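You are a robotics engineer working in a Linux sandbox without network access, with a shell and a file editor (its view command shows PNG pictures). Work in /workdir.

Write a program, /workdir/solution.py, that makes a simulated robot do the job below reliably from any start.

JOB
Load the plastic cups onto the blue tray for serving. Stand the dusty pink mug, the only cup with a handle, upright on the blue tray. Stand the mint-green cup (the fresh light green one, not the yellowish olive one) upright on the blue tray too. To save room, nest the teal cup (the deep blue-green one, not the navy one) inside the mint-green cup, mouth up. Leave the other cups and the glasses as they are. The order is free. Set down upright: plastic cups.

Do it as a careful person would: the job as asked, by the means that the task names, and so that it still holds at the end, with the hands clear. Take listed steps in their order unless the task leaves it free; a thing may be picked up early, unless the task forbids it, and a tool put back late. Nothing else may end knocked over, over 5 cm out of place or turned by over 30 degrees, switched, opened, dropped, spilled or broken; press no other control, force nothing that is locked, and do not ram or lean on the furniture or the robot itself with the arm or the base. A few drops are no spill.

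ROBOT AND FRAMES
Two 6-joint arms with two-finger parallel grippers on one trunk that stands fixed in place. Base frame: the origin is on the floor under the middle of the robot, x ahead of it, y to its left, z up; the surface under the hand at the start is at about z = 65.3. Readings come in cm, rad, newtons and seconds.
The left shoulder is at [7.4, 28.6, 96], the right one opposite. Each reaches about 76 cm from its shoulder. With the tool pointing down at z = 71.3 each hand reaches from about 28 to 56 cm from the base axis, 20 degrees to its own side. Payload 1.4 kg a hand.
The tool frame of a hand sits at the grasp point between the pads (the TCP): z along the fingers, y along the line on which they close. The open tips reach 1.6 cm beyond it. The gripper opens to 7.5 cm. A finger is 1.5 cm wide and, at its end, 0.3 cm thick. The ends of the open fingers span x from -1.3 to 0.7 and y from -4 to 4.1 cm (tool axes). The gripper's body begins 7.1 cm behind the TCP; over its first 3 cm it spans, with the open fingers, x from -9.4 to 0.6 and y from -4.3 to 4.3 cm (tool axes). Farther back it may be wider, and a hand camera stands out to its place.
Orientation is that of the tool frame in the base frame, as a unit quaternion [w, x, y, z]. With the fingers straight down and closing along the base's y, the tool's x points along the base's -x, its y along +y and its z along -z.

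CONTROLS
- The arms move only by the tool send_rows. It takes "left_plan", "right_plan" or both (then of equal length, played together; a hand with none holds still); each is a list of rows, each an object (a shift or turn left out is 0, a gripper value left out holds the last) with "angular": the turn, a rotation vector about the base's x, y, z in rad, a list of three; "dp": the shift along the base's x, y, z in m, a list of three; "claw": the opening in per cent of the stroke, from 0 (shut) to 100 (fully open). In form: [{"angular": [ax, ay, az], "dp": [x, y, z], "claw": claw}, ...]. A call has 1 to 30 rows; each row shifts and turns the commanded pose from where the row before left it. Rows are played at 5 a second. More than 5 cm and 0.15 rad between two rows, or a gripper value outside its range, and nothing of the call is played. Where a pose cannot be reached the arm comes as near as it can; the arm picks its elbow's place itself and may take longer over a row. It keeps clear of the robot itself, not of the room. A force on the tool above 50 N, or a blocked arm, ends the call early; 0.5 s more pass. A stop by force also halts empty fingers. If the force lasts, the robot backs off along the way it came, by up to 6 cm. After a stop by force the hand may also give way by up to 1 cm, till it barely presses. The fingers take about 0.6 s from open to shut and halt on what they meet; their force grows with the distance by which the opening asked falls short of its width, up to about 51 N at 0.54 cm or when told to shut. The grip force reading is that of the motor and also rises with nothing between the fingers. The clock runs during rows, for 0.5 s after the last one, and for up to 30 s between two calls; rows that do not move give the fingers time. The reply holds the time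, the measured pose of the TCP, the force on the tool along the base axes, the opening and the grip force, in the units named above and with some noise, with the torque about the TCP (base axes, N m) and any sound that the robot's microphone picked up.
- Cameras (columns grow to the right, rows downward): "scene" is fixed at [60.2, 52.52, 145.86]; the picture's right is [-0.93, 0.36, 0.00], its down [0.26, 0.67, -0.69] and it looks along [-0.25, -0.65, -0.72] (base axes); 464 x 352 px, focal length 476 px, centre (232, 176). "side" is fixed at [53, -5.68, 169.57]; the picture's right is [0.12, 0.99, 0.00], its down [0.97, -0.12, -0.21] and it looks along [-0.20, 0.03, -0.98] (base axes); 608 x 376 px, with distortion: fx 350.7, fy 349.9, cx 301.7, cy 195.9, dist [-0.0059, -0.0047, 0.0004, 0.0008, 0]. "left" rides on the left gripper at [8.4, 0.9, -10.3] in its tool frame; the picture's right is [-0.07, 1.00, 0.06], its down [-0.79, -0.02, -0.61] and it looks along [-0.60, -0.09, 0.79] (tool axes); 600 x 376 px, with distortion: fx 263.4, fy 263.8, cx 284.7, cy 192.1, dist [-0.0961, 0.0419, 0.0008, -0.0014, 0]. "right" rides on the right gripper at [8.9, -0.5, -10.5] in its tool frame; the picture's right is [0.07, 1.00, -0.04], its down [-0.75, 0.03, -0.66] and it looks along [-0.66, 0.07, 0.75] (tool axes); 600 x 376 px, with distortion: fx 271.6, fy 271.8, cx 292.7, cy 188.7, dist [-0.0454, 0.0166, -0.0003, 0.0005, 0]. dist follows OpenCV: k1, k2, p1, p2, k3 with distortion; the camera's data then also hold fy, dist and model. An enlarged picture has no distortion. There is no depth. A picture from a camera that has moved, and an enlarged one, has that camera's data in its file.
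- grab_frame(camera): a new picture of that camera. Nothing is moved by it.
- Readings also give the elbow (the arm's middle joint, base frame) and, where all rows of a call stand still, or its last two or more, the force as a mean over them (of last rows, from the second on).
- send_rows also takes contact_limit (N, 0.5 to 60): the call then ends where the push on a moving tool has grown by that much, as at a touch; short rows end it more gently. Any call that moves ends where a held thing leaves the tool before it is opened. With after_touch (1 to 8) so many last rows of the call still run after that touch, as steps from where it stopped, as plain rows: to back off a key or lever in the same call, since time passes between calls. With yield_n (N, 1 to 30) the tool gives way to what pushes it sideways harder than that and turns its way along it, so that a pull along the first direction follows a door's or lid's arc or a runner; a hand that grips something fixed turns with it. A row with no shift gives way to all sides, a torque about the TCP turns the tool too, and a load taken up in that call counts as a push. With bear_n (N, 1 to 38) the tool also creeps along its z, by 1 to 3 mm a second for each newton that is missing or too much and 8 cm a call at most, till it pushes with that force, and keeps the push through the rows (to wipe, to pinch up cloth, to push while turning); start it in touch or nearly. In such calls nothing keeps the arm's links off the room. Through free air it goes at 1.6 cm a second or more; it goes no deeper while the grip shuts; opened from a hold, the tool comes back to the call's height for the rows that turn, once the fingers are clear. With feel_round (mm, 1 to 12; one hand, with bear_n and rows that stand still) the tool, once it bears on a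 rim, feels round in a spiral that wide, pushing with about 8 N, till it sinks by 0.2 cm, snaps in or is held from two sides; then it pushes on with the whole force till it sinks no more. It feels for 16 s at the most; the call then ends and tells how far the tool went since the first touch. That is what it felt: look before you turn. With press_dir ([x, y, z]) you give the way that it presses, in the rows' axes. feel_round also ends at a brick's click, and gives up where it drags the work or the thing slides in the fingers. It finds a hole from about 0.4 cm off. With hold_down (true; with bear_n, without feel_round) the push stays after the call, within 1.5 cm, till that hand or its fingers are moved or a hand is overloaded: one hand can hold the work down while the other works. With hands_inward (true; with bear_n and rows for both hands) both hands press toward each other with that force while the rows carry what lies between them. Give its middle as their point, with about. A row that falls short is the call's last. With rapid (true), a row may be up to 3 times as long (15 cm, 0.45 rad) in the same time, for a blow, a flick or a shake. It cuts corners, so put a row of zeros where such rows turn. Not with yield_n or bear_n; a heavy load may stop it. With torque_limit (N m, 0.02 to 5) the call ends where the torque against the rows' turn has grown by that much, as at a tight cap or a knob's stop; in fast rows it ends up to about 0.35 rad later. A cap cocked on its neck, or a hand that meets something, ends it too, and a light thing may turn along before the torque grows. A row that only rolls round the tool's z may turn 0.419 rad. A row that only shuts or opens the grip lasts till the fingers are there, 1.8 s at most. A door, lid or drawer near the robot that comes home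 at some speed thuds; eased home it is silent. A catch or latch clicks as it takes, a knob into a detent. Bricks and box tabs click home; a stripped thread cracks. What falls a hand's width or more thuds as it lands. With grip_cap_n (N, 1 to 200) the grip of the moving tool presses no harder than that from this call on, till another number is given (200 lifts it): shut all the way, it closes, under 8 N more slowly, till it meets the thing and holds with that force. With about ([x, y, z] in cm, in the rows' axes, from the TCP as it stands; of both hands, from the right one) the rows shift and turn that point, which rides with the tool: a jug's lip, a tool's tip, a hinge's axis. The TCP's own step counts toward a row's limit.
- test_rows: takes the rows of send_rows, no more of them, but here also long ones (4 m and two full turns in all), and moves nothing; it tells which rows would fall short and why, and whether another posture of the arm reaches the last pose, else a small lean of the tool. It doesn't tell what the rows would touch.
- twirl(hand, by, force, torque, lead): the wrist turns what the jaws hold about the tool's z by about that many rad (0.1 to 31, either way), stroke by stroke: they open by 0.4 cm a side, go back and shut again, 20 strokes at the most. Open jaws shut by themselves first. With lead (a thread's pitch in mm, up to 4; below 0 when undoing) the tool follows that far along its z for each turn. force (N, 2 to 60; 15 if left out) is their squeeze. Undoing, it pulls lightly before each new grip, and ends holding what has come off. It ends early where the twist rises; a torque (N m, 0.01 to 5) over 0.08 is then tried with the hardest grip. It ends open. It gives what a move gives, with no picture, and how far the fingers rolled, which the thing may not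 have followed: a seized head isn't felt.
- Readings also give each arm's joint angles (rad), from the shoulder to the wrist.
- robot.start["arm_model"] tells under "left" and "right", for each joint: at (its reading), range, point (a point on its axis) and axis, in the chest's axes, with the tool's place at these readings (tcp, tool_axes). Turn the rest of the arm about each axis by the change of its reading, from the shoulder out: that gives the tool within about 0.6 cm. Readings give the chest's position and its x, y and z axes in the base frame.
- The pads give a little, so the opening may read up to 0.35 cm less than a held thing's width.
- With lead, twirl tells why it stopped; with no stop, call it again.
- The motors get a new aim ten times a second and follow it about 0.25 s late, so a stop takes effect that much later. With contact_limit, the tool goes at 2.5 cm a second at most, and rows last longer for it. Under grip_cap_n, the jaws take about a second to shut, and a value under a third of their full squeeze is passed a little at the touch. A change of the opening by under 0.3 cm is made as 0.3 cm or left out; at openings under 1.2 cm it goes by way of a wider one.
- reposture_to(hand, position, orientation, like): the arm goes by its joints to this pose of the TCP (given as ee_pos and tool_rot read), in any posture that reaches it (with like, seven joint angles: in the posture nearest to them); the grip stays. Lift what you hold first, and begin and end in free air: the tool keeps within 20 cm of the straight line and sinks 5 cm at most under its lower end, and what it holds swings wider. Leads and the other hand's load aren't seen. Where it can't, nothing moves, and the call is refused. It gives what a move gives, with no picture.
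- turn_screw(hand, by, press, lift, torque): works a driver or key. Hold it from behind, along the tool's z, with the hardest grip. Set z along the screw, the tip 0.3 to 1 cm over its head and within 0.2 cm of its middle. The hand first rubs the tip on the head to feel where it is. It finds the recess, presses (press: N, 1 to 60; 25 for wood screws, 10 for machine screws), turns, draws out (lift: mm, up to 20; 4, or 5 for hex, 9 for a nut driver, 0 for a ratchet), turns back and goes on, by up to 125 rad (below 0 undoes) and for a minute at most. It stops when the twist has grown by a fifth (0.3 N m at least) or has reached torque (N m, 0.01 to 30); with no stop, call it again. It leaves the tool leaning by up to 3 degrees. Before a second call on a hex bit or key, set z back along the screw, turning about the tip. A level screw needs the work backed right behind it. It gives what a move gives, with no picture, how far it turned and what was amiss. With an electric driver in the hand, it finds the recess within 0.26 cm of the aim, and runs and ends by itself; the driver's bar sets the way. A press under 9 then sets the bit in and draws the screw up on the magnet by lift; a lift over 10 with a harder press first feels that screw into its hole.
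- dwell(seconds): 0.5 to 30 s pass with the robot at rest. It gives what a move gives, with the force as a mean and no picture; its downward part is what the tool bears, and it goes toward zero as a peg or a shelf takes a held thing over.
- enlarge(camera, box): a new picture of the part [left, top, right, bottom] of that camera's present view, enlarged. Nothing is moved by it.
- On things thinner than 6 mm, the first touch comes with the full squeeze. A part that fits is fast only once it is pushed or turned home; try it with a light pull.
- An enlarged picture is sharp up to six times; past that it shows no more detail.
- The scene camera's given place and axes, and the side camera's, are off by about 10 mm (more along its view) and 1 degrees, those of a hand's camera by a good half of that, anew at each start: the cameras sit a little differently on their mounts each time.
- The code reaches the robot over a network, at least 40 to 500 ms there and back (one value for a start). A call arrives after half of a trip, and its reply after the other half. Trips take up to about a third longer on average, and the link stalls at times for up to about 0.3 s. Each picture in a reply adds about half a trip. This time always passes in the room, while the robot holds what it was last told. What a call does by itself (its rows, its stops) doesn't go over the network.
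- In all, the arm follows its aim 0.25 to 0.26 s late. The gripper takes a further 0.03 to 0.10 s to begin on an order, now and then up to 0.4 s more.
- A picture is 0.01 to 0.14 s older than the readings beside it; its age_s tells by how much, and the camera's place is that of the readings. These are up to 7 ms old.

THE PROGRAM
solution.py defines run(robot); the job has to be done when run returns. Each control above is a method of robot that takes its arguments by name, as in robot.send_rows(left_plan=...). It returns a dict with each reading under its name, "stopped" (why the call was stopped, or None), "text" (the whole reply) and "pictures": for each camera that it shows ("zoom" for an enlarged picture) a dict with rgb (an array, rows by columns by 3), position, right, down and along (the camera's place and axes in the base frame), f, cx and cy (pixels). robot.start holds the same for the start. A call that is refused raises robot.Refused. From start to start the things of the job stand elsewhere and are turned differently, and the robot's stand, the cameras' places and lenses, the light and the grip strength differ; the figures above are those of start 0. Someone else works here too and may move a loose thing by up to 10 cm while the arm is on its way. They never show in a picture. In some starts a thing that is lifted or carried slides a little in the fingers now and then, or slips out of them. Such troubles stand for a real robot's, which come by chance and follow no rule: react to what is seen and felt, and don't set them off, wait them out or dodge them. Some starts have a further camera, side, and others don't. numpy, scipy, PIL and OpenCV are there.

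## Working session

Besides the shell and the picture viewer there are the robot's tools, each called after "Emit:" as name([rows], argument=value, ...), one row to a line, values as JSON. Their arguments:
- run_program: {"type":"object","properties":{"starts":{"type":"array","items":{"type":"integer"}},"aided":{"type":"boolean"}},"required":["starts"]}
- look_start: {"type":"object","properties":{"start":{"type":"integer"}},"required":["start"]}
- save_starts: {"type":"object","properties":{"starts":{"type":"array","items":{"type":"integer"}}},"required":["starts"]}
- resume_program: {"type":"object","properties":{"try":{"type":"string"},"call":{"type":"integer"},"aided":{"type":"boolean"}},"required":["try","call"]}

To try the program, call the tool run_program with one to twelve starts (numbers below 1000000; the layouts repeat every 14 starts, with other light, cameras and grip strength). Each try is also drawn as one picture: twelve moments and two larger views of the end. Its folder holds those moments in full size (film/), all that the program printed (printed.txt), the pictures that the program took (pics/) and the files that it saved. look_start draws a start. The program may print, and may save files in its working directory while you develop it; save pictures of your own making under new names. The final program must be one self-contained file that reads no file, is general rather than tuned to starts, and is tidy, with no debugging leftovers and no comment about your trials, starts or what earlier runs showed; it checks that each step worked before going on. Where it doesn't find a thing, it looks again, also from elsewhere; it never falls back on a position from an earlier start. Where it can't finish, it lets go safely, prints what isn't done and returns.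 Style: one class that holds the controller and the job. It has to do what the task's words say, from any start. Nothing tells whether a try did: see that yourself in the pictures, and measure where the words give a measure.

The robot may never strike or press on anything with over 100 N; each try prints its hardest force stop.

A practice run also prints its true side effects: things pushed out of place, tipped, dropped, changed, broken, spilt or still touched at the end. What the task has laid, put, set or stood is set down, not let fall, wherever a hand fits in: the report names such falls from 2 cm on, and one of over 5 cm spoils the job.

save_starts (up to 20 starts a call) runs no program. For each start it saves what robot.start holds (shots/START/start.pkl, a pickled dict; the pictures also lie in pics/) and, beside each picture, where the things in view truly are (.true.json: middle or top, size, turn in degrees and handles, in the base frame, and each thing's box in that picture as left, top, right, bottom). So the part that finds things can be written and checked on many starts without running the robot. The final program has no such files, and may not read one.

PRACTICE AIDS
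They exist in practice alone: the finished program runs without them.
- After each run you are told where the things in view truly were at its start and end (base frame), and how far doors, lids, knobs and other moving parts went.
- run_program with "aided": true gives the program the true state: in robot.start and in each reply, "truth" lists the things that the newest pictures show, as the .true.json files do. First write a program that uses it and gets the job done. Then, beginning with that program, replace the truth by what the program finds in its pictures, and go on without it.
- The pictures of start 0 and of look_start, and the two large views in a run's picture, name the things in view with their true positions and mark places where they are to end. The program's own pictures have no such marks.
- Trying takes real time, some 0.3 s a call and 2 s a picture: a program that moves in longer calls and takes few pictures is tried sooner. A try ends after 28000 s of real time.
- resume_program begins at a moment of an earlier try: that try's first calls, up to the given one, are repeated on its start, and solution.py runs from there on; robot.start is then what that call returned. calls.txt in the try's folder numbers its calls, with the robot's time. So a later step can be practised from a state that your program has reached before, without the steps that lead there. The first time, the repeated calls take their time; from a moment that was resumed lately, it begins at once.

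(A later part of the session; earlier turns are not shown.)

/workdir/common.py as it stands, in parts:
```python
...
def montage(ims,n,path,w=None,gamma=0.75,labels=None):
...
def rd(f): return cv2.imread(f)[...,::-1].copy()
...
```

Emit:
run_program(starts=[310,311,312,313,314,315,316,317,318,319,320,321])

```text
start 310: the program ran to its end; ended at 490 s after 171 calls; force stops 0; side effects: none; picture: runs/029_start310/film.png
truly, at the start (base frame, cm): mug middle [73.4, -6.6, 77.7], turned -179.0 degrees; tray middle [62.3, 15.2, 73.4], turned 89.0 degrees; mint plastic cup middle [46.1, -1.0, 77.5], turned -107.0 degrees; plastic cup middle [29.6, -6.9, 77.5], turned 25.0 degrees; slim glass middle [38.5, 15.4, 79.3], turned -17.0 degrees; floral glass middle [38.0, 23.9, 78.7], turned 33.0 degrees; faceted glass middle [37.8, 5.5, 78.3], turned 36.0 degrees; plain highball glass middle [32.0, 31.6, 79.1], turned -17.0 degrees; plastic cup middle [43.5, -10.4, 77.5], turned -67.0 degrees; short glass middle [33.7, 39.6, 76.8], turned 94.0 degrees; navy plastic cup middle [52.5, -16.0, 77.5], turned -122.0 degrees; pale grey plastic cup middle [57.9, -6.1, 77.5], turned 104.0 degrees; short glass middle [33.3, 48.1, 76.8], turned 154.0 degrees; olive plastic cup middle [59.7, -25.0, 77.5], turned -124.0 degrees
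truly, at the end (base frame, cm): mug middle [61.3, 10.1, 78.1], turned -150.0 degrees; tray middle [62.3, 15.2, 73.4], turned 89.0 degrees; mint plastic cup middle [50.2, 23.7, 77.9], turned -78.0 degrees; plastic cup middle [50.3, 23.6, 81.1], turned 76.0 degrees; short glass middle [33.3, 48.1, 76.8], turned 154.0 degrees; plain highball glass middle [32.0, 31.6, 79.1], turned -17.0 degrees; short glass middle [33.7, 39.6, 76.8], turned 94.0 degrees; short glass middle [32.6, 59.5, 76.8], turned 161.0 degrees; floral glass middle [38.0, 23.9, 78.7], turned 33.0 degrees; short glass middle [32.6, 70.2, 76.8], turned 108.0 degrees; dimpled glass middle [44.9, 63.1, 76.4], turned 108.0 degrees; slim glass middle [38.5, 15.4, 79.3], turned -17.0 degrees
Looking again: the arm fell short
The mug and the nested cups stand on the blue tray.

start 311: the program ran to its end; ended at 402 s after 174 calls; force stops 0; side effects: none; picture: runs/029_start311/film.png
truly, at the start (base frame, cm): mug middle [59.8, -3.2, 70.8], turned 99.0 degrees; tray middle [59.8, 17.8, 66.9], turned 93.0 degrees; mint plastic cup middle [29.1, 1.0, 70.5], turned -94.0 degrees; plastic cup middle [44.4, 1.8, 70.5], turned 166.0 degrees; floral glass middle [37.9, 24.5, 71.8], turned 34.0 degrees; plain highball glass middle [32.3, 31.4, 72.2], turned -16.0 degrees; slim glass middle [38.4, 16.8, 72.4], turned -16.0 degrees; faceted glass middle [37.6, 9.1, 71.5], turned 65.0 degrees; short glass middle [31.7, 39.8, 70.0], turned 97.0 degrees; short glass middle [35.8, 47.1, 70.0], turned 98.0 degrees; pale grey plastic cup middle [52.0, -1.4, 70.5], turned 94.0 degrees; plastic cup middle [43.3, -6.6, 70.5], turned -66.0 degrees; navy plastic cup middle [50.2, -16.7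, 70.5], turned -73.0 degrees; short glass middle [34.6, 56.5, 70.0], turned 122.0 degrees
truly, at the end (base frame, cm): mug middle [66.5, 16.8, 71.1], turned 152.0 degrees; tray middle [59.8, 17.8, 66.9], turned 93.0 degrees; mint plastic cup middle [52.4, 21.5, 70.9], turned -60.0 degrees; plastic cup middle [52.4, 21.5, 73.8], turned -170.0 degrees; short glass middle [31.7, 39.8, 70.0], turned 97.0 degrees; plain highball glass middle [32.3, 31.4, 72.2], turned -16.0 degrees; short glass middle [35.8, 47.1, 70.0], turned 98.0 degrees; short glass middle [34.6, 56.5, 70.0], turned 122.0 degrees; short glass middle [32.5, 66.6, 70.0], turned 109.0 degrees; floral glass middle [37.9, 24.5, 71.8], turned 34.0 degrees
The mug and the nested cups stand on the blue tray.

start 312: the program ran to its end; ended at 410 s after 177 calls; force stops 0; side effects: none; picture: runs/029_start312/film.png
truly, at the start (base frame, cm): mug middle [57.0, -2.6, 68.8], turned 6.0 degrees; tray middle [55.5, 14.7, 65.0], turned 90.0 degrees; mint plastic cup middle [39.5, 0.5, 68.6], turned -118.0 degrees; plastic cup middle [23.6, 2.3, 68.6], turned 113.0 degrees; floral glass middle [34.5, 22.4, 70.2], turned 30.0 degrees; plain highball glass middle [29.4, 29.5, 70.6], turned -20.0 degrees; slim glass middle [34.5, 14.9, 70.7], turned -20.0 degrees; faceted glass middle [34.8, 8.5, 69.8], turned 55.0 degrees; short glass middle [29.8, 37.3, 68.3], turned 122.0 degrees; short glass middle [35.1, 42.4, 68.3], turned 105.0 degrees; plastic cup middle [37.9, -8.3, 68.6], turned -70.0 degrees; tray middle [55.1, 39.3, 65.0], turned 90.0 degrees; short glass middle [30.0, 51.2, 68.3], turned 67.0 degrees; navy plastic cup middle [45.4, -12.2, 68.6], turned -110.0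 degrees; pale grey plastic cup middle [46.7, -3.7, 68.6], turned 90.0 degrees; olive plastic cup middle [49.5, -20.5, 68.6], turned -121.0 degrees
truly, at the end (base frame, cm): mug middle [64.2, 14.5, 69.2], turned 24.0 degrees; tray middle [55.5, 14.7, 65.0], turned 90.0 degrees; mint plastic cup middle [48.0, 18.2, 68.9], turned -93.0 degrees; plastic cup middle [48.0, 18.2, 71.7], turned -175.0 degrees; short glass middle [30.0, 51.2, 68.3], turned 67.0 degrees; short glass middle [29.8, 37.3, 68.3], turned 122.0 degrees; plain highball glass middle [29.4, 29.5, 70.6], turned -20.0 degrees; short glass middle [35.1, 42.4, 68.3], turned 105.0 degrees; short glass middle [31.5, 63.9, 68.3], turned 105.0 degrees; floral glass middle [34.5, 22.4, 70.2], turned 30.0 degrees; dimpled glass middle [42.2, 57.1, 68.0], turned 105.0 degrees
The mug and the nested cups stand on the blue tray.

start 313: the program ran to its end; ended at 569 s after 224 calls; force stops 0; side effects: none; picture: runs/029_start313/film.png
truly, at the start (base frame, cm): mug middle [62.0, -6.6, 70.2], turned 99.0 degrees; tray middle [64.2, 14.6, 66.4], turned 88.0 degrees; mint plastic cup middle [32.0, 3.3, 70.1], turned -104.0 degrees; plastic cup middle [47.6, 0.6, 70.1], turned -24.0 degrees; slim glass middle [39.4, 15.7, 72.1], turned 26.0 degrees; plain highball glass middle [33.6, 27.4, 72.0], turned -75.0 degrees; floral glass middle [43.5, 23.0, 71.6], turned 29.0 degrees; faceted glass middle [42.5, 9.0, 71.2], turned 47.0 degrees; short glass middle [40.1, 33.8, 69.7], turned 115.0 degrees; short glass middle [40.3, 44.2, 69.7], turned 152.0 degrees; plastic cup middle [46.0, -7.8, 70.1], turned -71.0 degrees; pale grey plastic cup middle [55.0, -3.5, 70.1], turned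 89.0 degrees; short glass middle [38.1, 54.5, 69.7], turned 147.0 degrees; navy plastic cup middle [51.1, -15.0, 70.1], turned -52.0 degrees
truly, at the end (base frame, cm): mug middle [54.5, 10.3, 70.5], turned 153.0 degrees; tray middle [64.2, 14.6, 66.4], turned 88.0 degrees; mint plastic cup middle [55.2, 18.6, 70.5], turned -132.0 degrees; plastic cup middle [55.2, 18.6, 73.4], turned -4.0 degrees; plain highball glass middle [33.6, 27.4, 72.0], turned -75.0 degrees; short glass middle [40.3, 44.2, 69.7], turned 152.0 degrees; short glass middle [38.1, 54.5, 69.7], turned 147.0 degrees; short glass middle [40.1, 33.8, 69.7], turned 115.0 degrees
Looking again: the mint cup is not where it was
Looking again: the arm fell short
The mug and the nested cups stand on the blue tray.

start 314: the program ran to its end; ended at 460 s after 172 calls; force stops 0; side effects: none; picture: runs/029_start314/film.png
truly, at the start (base frame, cm): mug middle [67.6, -9.8, 72.2], turned 19.0 degrees; tray middle [63.4, 6.6, 68.1], turned 93.0 degrees; mint plastic cup middle [47.3, -9.7, 71.6], turned -101.0 degrees; plastic cup middle [28.5, -9.3, 71.6], turned 175.0 degrees; plain highball glass middle [34.6, 20.1, 73.5], turned -16.0 degrees; slim glass middle [38.3, 5.7, 73.6], turned -35.0 degrees; floral glass middle [40.3, 13.2, 73.1], turned 34.0 degrees; plastic cup middle [45.9, -18.0, 71.6], turned -66.0 degrees; faceted glass middle [39.0, -1.7, 72.7], turned 95.0 degrees; short glass middle [35.6, 27.4, 71.3], turned 116.0 degrees; navy plastic cup middle [51.9, -26.1, 71.6], turned -96.0 degrees; pale grey plastic cup middle [54.9, -15.9, 71.6], turned 123.0 degrees; short glass middle [39.5, 36.1, 71.3], turned 104.0 degrees; olive plastic cup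 middle [59.6, -31.0, 71.6], turned -19.0 degrees; dark grey plastic cup middle [67.7, -24.5, 71.6], turned 77.0 degrees; short glass middle [31.2, 46.0, 71.3], turned 137.0 degrees
truly, at the end (base frame, cm): mug middle [61.1, 4.1, 72.6], turned 56.0 degrees; tray middle [63.4, 6.6, 68.1], turned 93.0 degrees; mint plastic cup middle [52.8, 10.8, 72.0], turned -131.0 degrees; plastic cup middle [52.8, 10.8, 74.9], turned -94.0 degrees; short glass middle [31.2, 46.0, 71.3], turned 137.0 degrees; short glass middle [34.4, 55.4, 71.3], turned 109.0 degrees; short glass middle [39.5, 36.1, 71.3], turned 104.0 degrees; short glass middle [35.6, 27.4, 71.3], turned 116.0 degrees; dimpled glass middle [43.7, 48.6, 70.9], turned 93.0 degrees; dimpled glass middle [37.1, 64.8, 70.9], turned 84.0 degrees; dimpled glass middle [43.1, 57.5, 70.9], turned 109.0 degrees; plain highball glass middle [34.6, 20.1, 73.5], turned -16.0 degrees
The mug and the nested cups stand on the blue tray.

start 315: the program ran to its end; ended at 401 s after 170 calls; force stops 0; side effects: none; picture: runs/029_start315/film.png
truly, at the start (base frame, cm): mug middle [22.9, -0.2, 71.5], turned 98.0 degrees; tray middle [55.9, 8.4, 67.7], turned 88.0 degrees; mint plastic cup middle [37.6, -5.1, 71.3], turned -97.0 degrees; plastic cup middle [51.8, -14.4, 71.3], turned -17.0 degrees; slim glass middle [33.7, 10.8, 73.3], turned -23.0 degrees; plastic cup middle [35.7, -13.5, 71.3], turned -73.0 degrees; faceted glass middle [33.6, 4.0, 72.4], turned 52.0 degrees; floral glass middle [34.2, 18.6, 72.8], turned 27.0 degrees; navy plastic cup middle [41.3, -21.2, 71.3], turned -145.0 degrees; pale grey plastic cup middle [45.2, -9.3, 71.3], turned 87.0 degrees; plain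 highball glass middle [26.9, 26.1, 73.2], turned -63.0 degrees; olive plastic cup middle [49.3, -27.1, 71.3], turned -105.0 degrees; short glass middle [27.8, 36.0, 70.9], turned 79.0 degrees; dark grey plastic cup middle [62.8, -18.5, 71.3], turned 98.0 degrees; short glass middle [36.1, 41.2, 70.9], turned 87.0 degrees; tray middle [56.8, 34.8, 67.7], turned 87.0 degrees
truly, at the end (base frame, cm): mug middle [54.4, 9.7, 71.9], turned -94.0 degrees; tray middle [55.9, 8.6, 67.7], turned 88.0 degrees; mint plastic cup middle [47.9, 4.1, 71.6], turned -86.0 degrees; plastic cup middle [47.9, 4.2, 74.6], turned 1.0 degrees; short glass middle [27.8, 36.0, 70.9], turned 79.0 degrees; short glass middle [32.5, 50.9, 70.9], turned 103.0 degrees; plain highball glass middle [26.9, 26.1, 73.2], turned -63.0 degrees; short glass middle [36.1, 41.2, 70.9], turned 87.0 degrees; short glass middle [33.8, 61.9, 70.9], turned 102.0 degrees; dimpled glass middle [44.4, 54.1, 70.6], turned 102.0 degrees; floral glass middle [34.2, 18.6, 72.8], turned 27.0 degrees
The mug and the nested cups stand on the blue tray.

start 316: the program ran to its end; ended at 539 s after 214 calls; force stops 0; side effects: none; picture: runs/029_start316/film.png
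truly, at the start (base frame, cm): mug middle [54.5, -17.2, 69.0], turned 95.0 degrees; tray middle [56.5, 2.4, 65.4], turned 84.0 degrees; mint plastic cup middle [39.8, -10.7, 68.8], turned -121.0 degrees; plastic cup middle [27.7, -9.0, 68.8], turned 96.0 degrees; slim glass middle [35.7, 4.7, 70.8], turned -25.0 degrees; floral glass middle [36.3, 12.2, 70.3], turned 25.0 degrees; plastic cup middle [36.8, -18.7, 68.8], turned -75.0 degrees; plain highball glass middle [31.9, 19.7, 70.7], turned -25.0 degrees; faceted glass middle [35.3, -1.8, 70.0], turned 50.0 degrees; navy plastic cup middle [43.9, -23.4, 68.8], turned -115.0 degrees; pale grey plastic cup middle [46.0, -15.0, 68.8], turned 85.0 degrees; olive plastic cup middle [47.1, -31.7, 68.8], turned -105.0 degrees; short glass middle [35.8, 25.8, 68.5], turned 100.0 degrees; dark grey plastic cup middle [57.1, -27.6, 68.8], turned 92.0 degrees; short glass middle [34.6, 33.1, 68.5], turned 72.0 degrees
truly, at the end (base frame, cm): mug middle [55.5, -0.5, 69.4], turned 99.0 degrees; tray middle [56.5, 2.4, 65.4], turned 84.0 degrees; mint plastic cup middle [47.8, 5.8, 69.2], turned 90.0 degrees; plastic cup middle [47.8, 5.8, 71.9], turned 6.0 degrees; short glass middle [33.8, 43.7, 68.5], turned 50.0 degrees; short glass middle [34.6, 33.1, 68.5], turned 72.0 degrees; short glass middle [37.4, 53.8, 68.5], turned 100.0 degrees; plain highball glass middle [31.9, 19.7, 70.7], turned -25.0 degrees; short glass middle [35.8, 25.8, 68.5], turned 100.0 degrees
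Looking again: the mint cup is not where it was
The mug and the nested cups stand on the blue tray.

start 317: the program ran to its end; ended at 397 s after 171 calls; force stops 0; side effects: none; picture: runs/029_start317/film.png
truly, at the start (base frame, cm): mug middle [62.1, 1.5, 73.7], turned 162.0 degrees; tray middle [61.5, 18.7, 69.3], turned 89.0 degrees; mint plastic cup middle [45.1, 2.6, 73.2], turned -108.0 degrees; plastic cup middle [26.3, 0.5, 73.2], turned -63.0 degrees; slim glass middle [38.4, 18.3, 75.1], turned -18.0 degrees; floral glass middle [38.2, 26.2, 74.6], turned 32.0 degrees; plain highball glass middle [32.7, 33.6, 75.0], turned -18.0 degrees; plastic cup middle [42.4, -6.1, 73.2], turned -68.0 degrees; faceted glass middle [35.2, 9.1, 74.2], turned 37.0 degrees; navy plastic cup middle [50.4, -10.2, 73.2], turned -108.0 degrees; short glass middle [31.6, 41.6, 72.7], turned 84.0 degrees; pale grey plastic cup middle [51.7, -1.1, 73.2], turned 92.0 degrees; olive plastic cup middle [53.7, -20.1, 73.2], turned -90.0 degrees; short glass middle [38.0, 49.5, 72.7], turned 123.0 degrees; dark grey plastic cup middle [67.1, -14.5, 73.2], turned 121.0 degrees; short glass middle [34.2, 58.6, 72.7], turned 126.0 degrees
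truly, at the end (base frame, cm): mug middle [67.9, 15.2, 74.1], turned -148.0 degrees; tray middle [61.5, 18.7, 69.3], turned 89.0 degrees; mint plastic cup middle [51.5, 22.0, 73.6], turned -77.0 degrees; plastic cup middle [51.6, 22.0, 76.6], turned 125.0 degrees; plain highball glass middle [32.7, 33.6, 75.0], turned -18.0 degrees; short glass middle [31.6, 41.6, 72.7], turned 84.0 degrees; short glass middle [38.0, 49.5, 72.7], turned 123.0 degrees; short glass middle [34.2, 58.6, 72.7], turned 126.0 degrees; floral glass middle [38.2, 26.2, 74.6], turned 32.0 degrees; short glass middle [34.4, 69.9, 72.7], turned 107.0 degrees
The mug and the nested cups stand on the blue tray.

start 318: the program ran to its end; ended at 496 s after 212 calls; force stops 0; side effects: none; picture: runs/029_start318/film.png
truly, at the start (base frame, cm): mug middle [69.9, -7.7, 73.6], turned -9.0 degrees; tray middle [64.4, 10.6, 69.4], turned 91.0 degrees; mint plastic cup middle [40.6, -6.9, 73.3], turned -109.0 degrees; plastic cup middle [49.0, -4.4, 73.3], turned -115.0 degrees; plastic cup middle [46.4, -13.7, 73.3], turned -68.0 degrees; faceted glass middle [40.4, 2.9, 74.1], turned 67.0 degrees; plain highball glass middle [33.0, 20.7, 74.9], turned -35.0 degrees; slim glass middle [42.5, 10.5, 75.0], turned -18.0 degrees; navy plastic cup middle [54.4, -17.7, 73.3], turned -108.0 degrees; floral glass middle [42.3, 18.4, 74.5], turned 32.0 degrees; pale grey plastic cup middle [57.5, -8.4, 73.3], turned 91.0 degrees; short glass middle [39.3, 30.1, 72.6], turned 86.0 degrees; olive plastic cup middle [62.3, -26.0, 73.3], turned -69.0 degrees
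truly, at the end (base frame, cm): mug middle [72.0, 7.1, 74.0], turned 17.0 degrees; tray middle [64.4, 10.6, 69.4], turned 91.0 degrees; mint plastic cup middle [55.0, 16.3, 73.6], turned -96.0 degrees; plastic cup middle [55.0, 16.3, 76.6], turned -92.0 degrees; short glass middle [37.1, 51.9, 72.6], turned 139.0 degrees; short glass middle [42.6, 42.2, 72.6], turned 147.0 degrees; short glass middle [39.3, 30.1, 72.6], turned 86.0 degrees; short glass middle [38.5, 61.7, 72.6], turned 107.0 degrees; plain highball glass middle [33.0, 20.7, 74.9], turned -35.0 degrees
Looking again: the mint cup is not where it was
The mug and the nested cups stand on the blue tray.

start 319: the program ran to its end; ended at 461 s after 196 calls; force stops 0; side effects: none; picture: runs/029_start319/film.png
truly, at the start (base frame, cm): mug middle [27.2, -6.0, 72.1], turned -102.0 degrees; tray middle [62.3, 7.8, 67.9], turned 84.0 degrees; mint plastic cup middle [45.5, -5.7, 71.8], turned -115.0 degrees; plastic cup middle [59.4, -13.3, 71.8], turned 20.0 degrees; slim glass middle [38.1, 10.4, 73.7], turned -7.0 degrees; plastic cup middle [41.9, -13.8, 71.8], turned -75.0 degrees; navy plastic cup middle [43.9, -23.3, 71.8], turned -128.0 degrees; faceted glass middle [37.4, 0.4, 72.7], turned 37.0 degrees; floral glass middle [41.6, 18.0, 73.1], turned 25.0 degrees; plain highball glass middle [33.1, 30.2, 73.5], turned -68.0 degrees; pale grey plastic cup middle [51.4, -10.0, 71.8], turned 85.0 degrees; short glass middle [41.2, 32.0, 71.2], turned 100.0 degrees; olive plastic cup middle [59.5, -24.8, 71.8], turned -78.0 degrees; short glass middle [42.1, 39.9, 71.2], turned 88.0 degrees; dark grey plastic cup middle [68.6, -16.8, 71.8], turned 47.0 degrees
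truly, at the end (base frame, cm): mug middle [57.9, 13.2, 72.4], turned 44.0 degrees; tray middle [62.3, 7.8, 67.9], turned 84.0 degrees; mint plastic cup middle [50.2, 4.5, 72.2], turned -109.0 degrees; plastic cup middle [50.2, 4.4, 75.1], turned 44.0 degrees; plain highball glass middle [33.1, 30.2, 73.5], turned -68.0 degrees; short glass middle [38.9, 51.0, 71.2], turned 83.0 degrees; short glass middle [42.1, 39.9, 71.2], turned 88.0 degrees; short glass middle [41.2, 32.0, 71.2], turned 100.0 degrees; short glass middle [43.1, 60.8, 71.2], turned 100.0 degrees
The mug and the nested cups stand on the blue tray.

start 320: the program ran to its end; ended at 538 s after 216 calls; force stops 0; side effects: none; picture: runs/029_start320/film.png
truly, at the start (base frame, cm): mug middle [56.2, -12.4, 80.5], turned 99.0 degrees; tray middle [59.9, 11.5, 76.2], turned 87.0 degrees; mint plastic cup middle [40.4, -5.1, 80.2], turned -115.0 degrees; plastic cup middle [23.1, -2.9, 80.2], turned -141.0 degrees; floral glass middle [34.4, 21.7, 82.0], turned 29.0 degrees; navy plastic cup middle [44.4, -22.3, 80.2], turned -130.0 degrees; plain highball glass middle [28.7, 30.0, 82.5], turned -21.0 degrees; short glass middle [32.7, 37.4, 79.9], turned 104.0 degrees; olive plastic cup middle [53.4, -25.3, 80.2], turned -77.0 degrees; plastic cup middle [37.6, -14.0, 80.2], turned -71.0 degrees; slim glass middle [34.3, 12.9, 82.7], turned -21.0 degrees; short glass middle [34.0, 47.1, 79.9], turned 96.0 degrees; pale grey plastic cup middle [48.0, -8.9, 80.2], turned 89.0 degrees; tray middle [58.8, 40.7, 76.2], turned 89.0 degrees; dark grey plastic cup middle [65.8, -23.3, 80.2], turned 60.0 degrees; faceted glass middle [34.1, 3.3, 81.6], turned 39.0 degrees
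truly, at the end (base frame, cm): mug middle [46.2, 6.9, 80.9], turned 142.0 degrees; tray middle [59.9, 11.5, 76.2], turned 87.0 degrees; mint plastic cup middle [49.9, 18.5, 80.6], turned -111.0 degrees; plastic cup middle [49.9, 18.5, 83.7], turned -161.0 degrees; plain highball glass middle [28.7, 30.0, 82.5], turned -21.0 degrees; short glass middle [34.0, 47.1, 79.9], turned 96.0 degrees; short glass middle [32.7, 37.4, 79.9], turned 104.0 degrees; short glass middle [33.0, 59.6, 79.9], turned 108.0 degrees; floral glass middle [34.4, 21.7, 82.0], turned 29.0 degrees; short glass middle [32.1, 69.8, 79.9], turned 104.0 degrees; dimpled glass middle [44.3, 61.6, 79.5], turned 104.0 degrees; navy plastic cup middle [44.4, -22.3, 80.2], turned -130.0 degrees; dimpled glass middle [42.0, 71.3, 79.5], turned 104.0 degrees; plastic cup middle [37.6, -14.0, 80.2], turned -71.0 degrees; slim glass middle [34.3, 12.9, 82.7], turned -21.0 degrees
Looking again: the mint cup is not where it was
Looking again: the arm fell short
The mug and the nested cups stand on the blue tray.

start 321: the program ran to its end; ended at 449 s after 173 calls; force stops 0; side effects: none; picture: runs/029_start321/film.png
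truly, at the start (base frame, cm): mug middle [61.6, -10.2, 71.6], turned 101.0 degrees; tray middle [62.9, 10.7, 67.4], turned 89.0 degrees; mint plastic cup middle [30.1, -4.9, 71.2], turned -100.0 degrees; plastic cup middle [47.0, -4.8, 71.2], turned 47.0 degrees; slim glass middle [41.2, 11.1, 73.2], turned -20.0 degrees; faceted glass middle [36.2, 4.9, 72.3], turned 47.0 degrees; plain highball glass middle [33.0, 23.3, 73.1], turned -58.0 degrees; plastic cup middle [44.5, -13.0, 71.2], turned -70.0 degrees; floral glass middle [41.2, 19.0, 72.7], turned 30.0 degrees; navy plastic cup middle [51.8, -18.0, 71.2], turned -124.0 degrees; pale grey plastic cup middle [53.7, -8.3, 71.2], turned 90.0 degrees; olive plastic cup middle [57.7, -23.4, 71.2], turned -86.0 degrees; short glass middle [36.3, 33.7, 70.7], turned 114.0 degrees; short glass middle [39.9, 40.7, 70.7], turned 102.0 degrees; dark grey plastic cup middle [68.0, -21.8, 71.2], turned 99.0 degrees
truly, at the end (base frame, cm): mug middle [52.4, 8.6, 72.0], turned 126.0 degrees; tray middle [62.9, 10.7, 67.4], turned 89.0 degrees; mint plastic cup middle [55.3, 16.2, 71.6], turned -70.0 degrees; plastic cup middle [55.3, 16.2, 74.6], turned 80.0 degrees; short glass middle [35.5, 51.4, 70.7], turned 77.0 degrees; short glass middle [36.3, 33.7, 70.7], turned 114.0 degrees; short glass middle [39.9, 40.7, 70.7], turned 102.0 degrees; plain highball glass middle [33.0, 23.3, 73.1], turned -58.0 degrees; short glass middle [38.5, 62.2, 70.7], turned 105.0 degrees
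The mug and the nested cups stand on the blue tray.
```

```bash
cd /workdir && python - <<'EOF'
from common import *
D=sorted(glob.glob('runs/029_*'))
montage([rd(sorted(glob.glob(d+'/film/*.png'))[-1]) for d in D],4,'v/a.png',w=340,labels=[d[-3:] for d in D])
ims=[];lab=[]
for k in (1,0):
  for s in (313,316,318,320):
    F=sorted(glob.glob('runs/029_start%d/film/*.png'%s));t=np.array([int(f.split('_')[-1][:-5]) for f in F]);i=3 if k else np.argmax(t>135)
    if k: i=np.argmax(t>95)-1
    ims.append(rd(F[i]));lab.append('%d t%d'%(s,t[i]))
montage(ims,4,'v/b.png',w=340,labels=lab)
EOF
```

```text
(no output)
```

View /workdir/v/a.png

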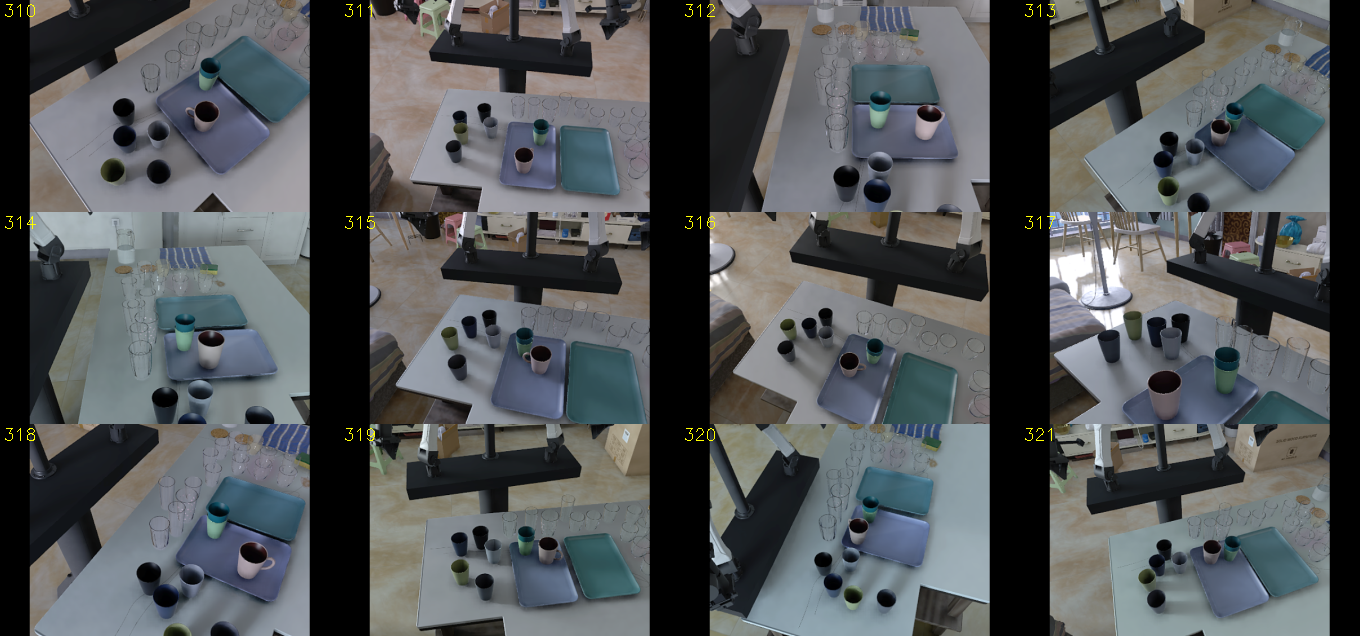

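View /workdir/v/b.png

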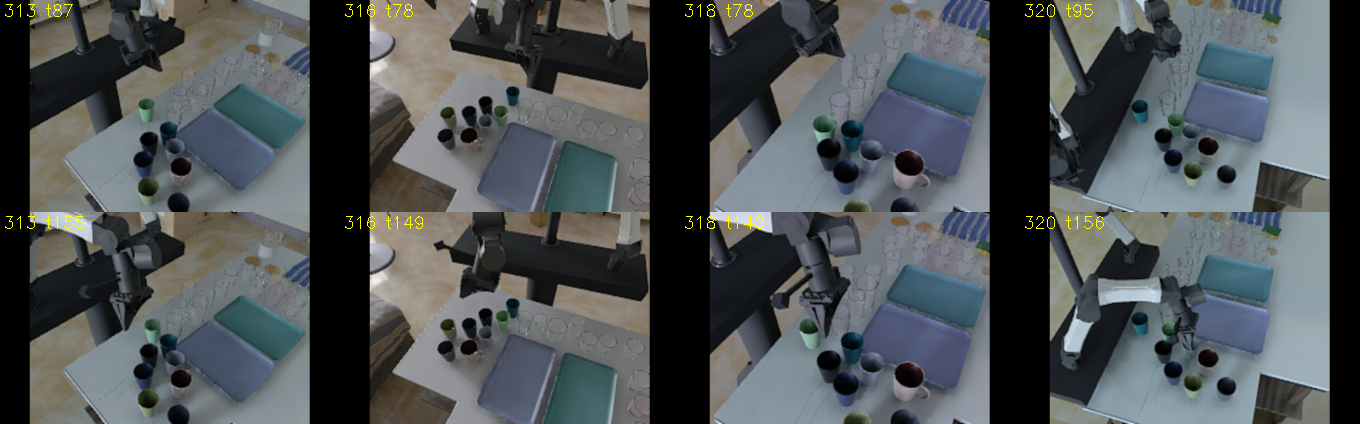

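Emit:
run_program(starts=[322,323])

```text
start 322: the program ran to its end; ended at 425 s after 169 calls; force stops 0; side effects: none; picture: runs/030_start322/film.png
truly, at the start (base frame, cm): mug middle [55.1, -18.7, 69.9], turned 94.0 degrees; tray middle [59.0, 2.5, 66.2], turned 84.0 degrees; mint plastic cup middle [28.6, -8.9, 69.7], turned -122.0 degrees; plastic cup middle [41.4, -10.2, 69.7], turned 132.0 degrees; slim glass middle [35.2, 5.4, 71.5], turned -17.0 degrees; floral glass middle [38.8, 12.6, 71.0], turned 24.0 degrees; plain highball glass middle [34.4, 20.3, 71.4], turned -26.0 degrees; faceted glass middle [36.7, -2.2, 70.7], turned 43.0 degrees; short glass middle [38.5, 26.4, 69.3], turned 99.0 degrees; plastic cup middle [38.9, -18.6, 69.7], turned -76.0 degrees; short glass middle [38.1, 33.9, 69.3], turned 115.0 degrees; pale grey plastic cup middle [48.2, -15.0, 69.7], turned 84.0 degrees
truly, at the end (base frame, cm): mug middle [50.9, -0.2, 70.3], turned 49.0 degrees; tray middle [59.0, 2.5, 66.2], turned 84.0 degrees; mint plastic cup middle [49.9, 8.7, 70.0], turned -94.0 degrees; plastic cup middle [49.9, 8.7, 72.9], turned 151.0 degrees; short glass middle [40.9, 44.2, 69.3], turned 102.0 degrees; short glass middle [38.1, 33.9, 69.3], turned 115.0 degrees; short glass middle [40.4, 54.5, 69.3], turned 99.0 degrees
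The mug and the nested cups stand on the blue tray.

start 323: the program ran to its end; ended at 407 s after 173 calls; force stops 0; side effects: none; picture: runs/030_start323/film.png
truly, at the start (base frame, cm): mug middle [59.3, -12.4, 72.5], turned 101.0 degrees; tray middle [61.6, 8.2, 68.6], turned 84.0 degrees; mint plastic cup middle [42.2, -6.7, 72.4], turned -118.0 degrees; plastic cup middle [27.8, -6.4, 72.4], turned 82.0 degrees; slim glass middle [35.9, 9.5, 74.6], turned -33.0 degrees; floral glass middle [38.9, 17.2, 74.0], turned 28.0 degrees; faceted glass middle [35.9, 1.8, 73.7], turned 45.0 degrees; plain highball glass middle [33.8, 24.9, 74.5], turned -22.0 degrees; plastic cup middle [41.3, -15.2, 72.4], turned -72.0 degrees; short glass middle [37.6, 31.6, 72.1], turned 103.0 degrees; navy plastic cup middle [49.0, -19.8, 72.4], turned -112.0 degrees; pale grey plastic cup middle [50.8, -10.7, 72.4], turned 88.0 degrees; olive plastic cup middle [54.9, -26.4, 72.4], turned -71.0 degrees; short glass middle [41.0, 41.0, 72.1], turned 134.0 degrees
truly, at the end (base frame, cm): mug middle [51.1, 4.9, 72.9], turned 134.0 degrees; tray middle [61.6, 8.2, 68.6], turned 84.0 degrees; mint plastic cup middle [52.1, 14.1, 72.8], turned -62.0 degrees; plastic cup middle [52.1, 14.1, 75.9], turned -155.0 degrees; short glass middle [37.6, 52.2, 72.1], turned 94.0 degrees; plain highball glass middle [33.8, 24.9, 74.5], turned -22.0 degrees; short glass middle [41.0, 41.0, 72.1], turned 134.0 degrees; short glass middle [37.6, 31.6, 72.1], turned 103.0 degrees; short glass middle [37.5, 61.0, 72.1], turned 103.0 degrees
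The mug and the nested cups stand on the blue tray.
```

```bash
cd /workdir && cmp solution.py runs/030_start323/solution.py && cmp solution.py runs/029_start310/solution.py && echo "same file as tested" && grep -n "^class \|^def run\|print(\|^import\|^from" solution.py; grep -n -i "truth\|open(\|pickle\|imwrite\|debug" solution.py; python - <<'EOF'
from common import *
D=sorted(glob.glob('runs/030_*'))
montage([rd(sorted(glob.glob(d+'/film/*.png'))[-1]) for d in D],2,'v/a.png',w=420,labels=[d[-3:] for d in D])
EOF
cat runs/029_*/printed.txt runs/030_*/printed.txt | sort | uniq -c
```

```text
same file as tested
10:from contextlib import suppress
11:from itertools import product
12:from types import SimpleNamespace as Record
14:import cv2
15:import numpy as np
16:from scipy.optimize import least_squares
17:from scipy.spatial.transform import Rotation
80:class Interrupted(Exception):
716:class CupLoader:
1144:                print("Looking again:", reason)
1148:        print(f"Not done: {undone}." if undone else "The mug and the nested cups stand on the blue tray.")
1151:def run(robot):
      3 Looking again: the arm fell short
      4 Looking again: the mint cup is not where it was
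     14 The mug and the nested cups stand on the blue tray.
```

View /workdir/v/a.png

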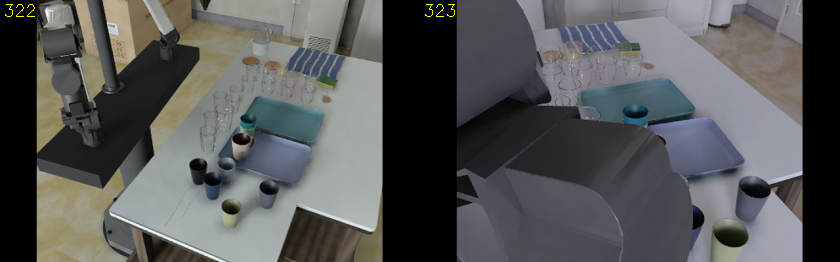

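```bash
cd /workdir && cmp solution.py final_v2.py && echo identical && python3 -c "import ast;ast.parse(open('solution.py').read());print('parses')" && wc -l solution.py && grep -n -i -E "truth|open\(|pickle|imwrite|imread" solution.py
```

```text
identical
parses
1152 solution.py
```

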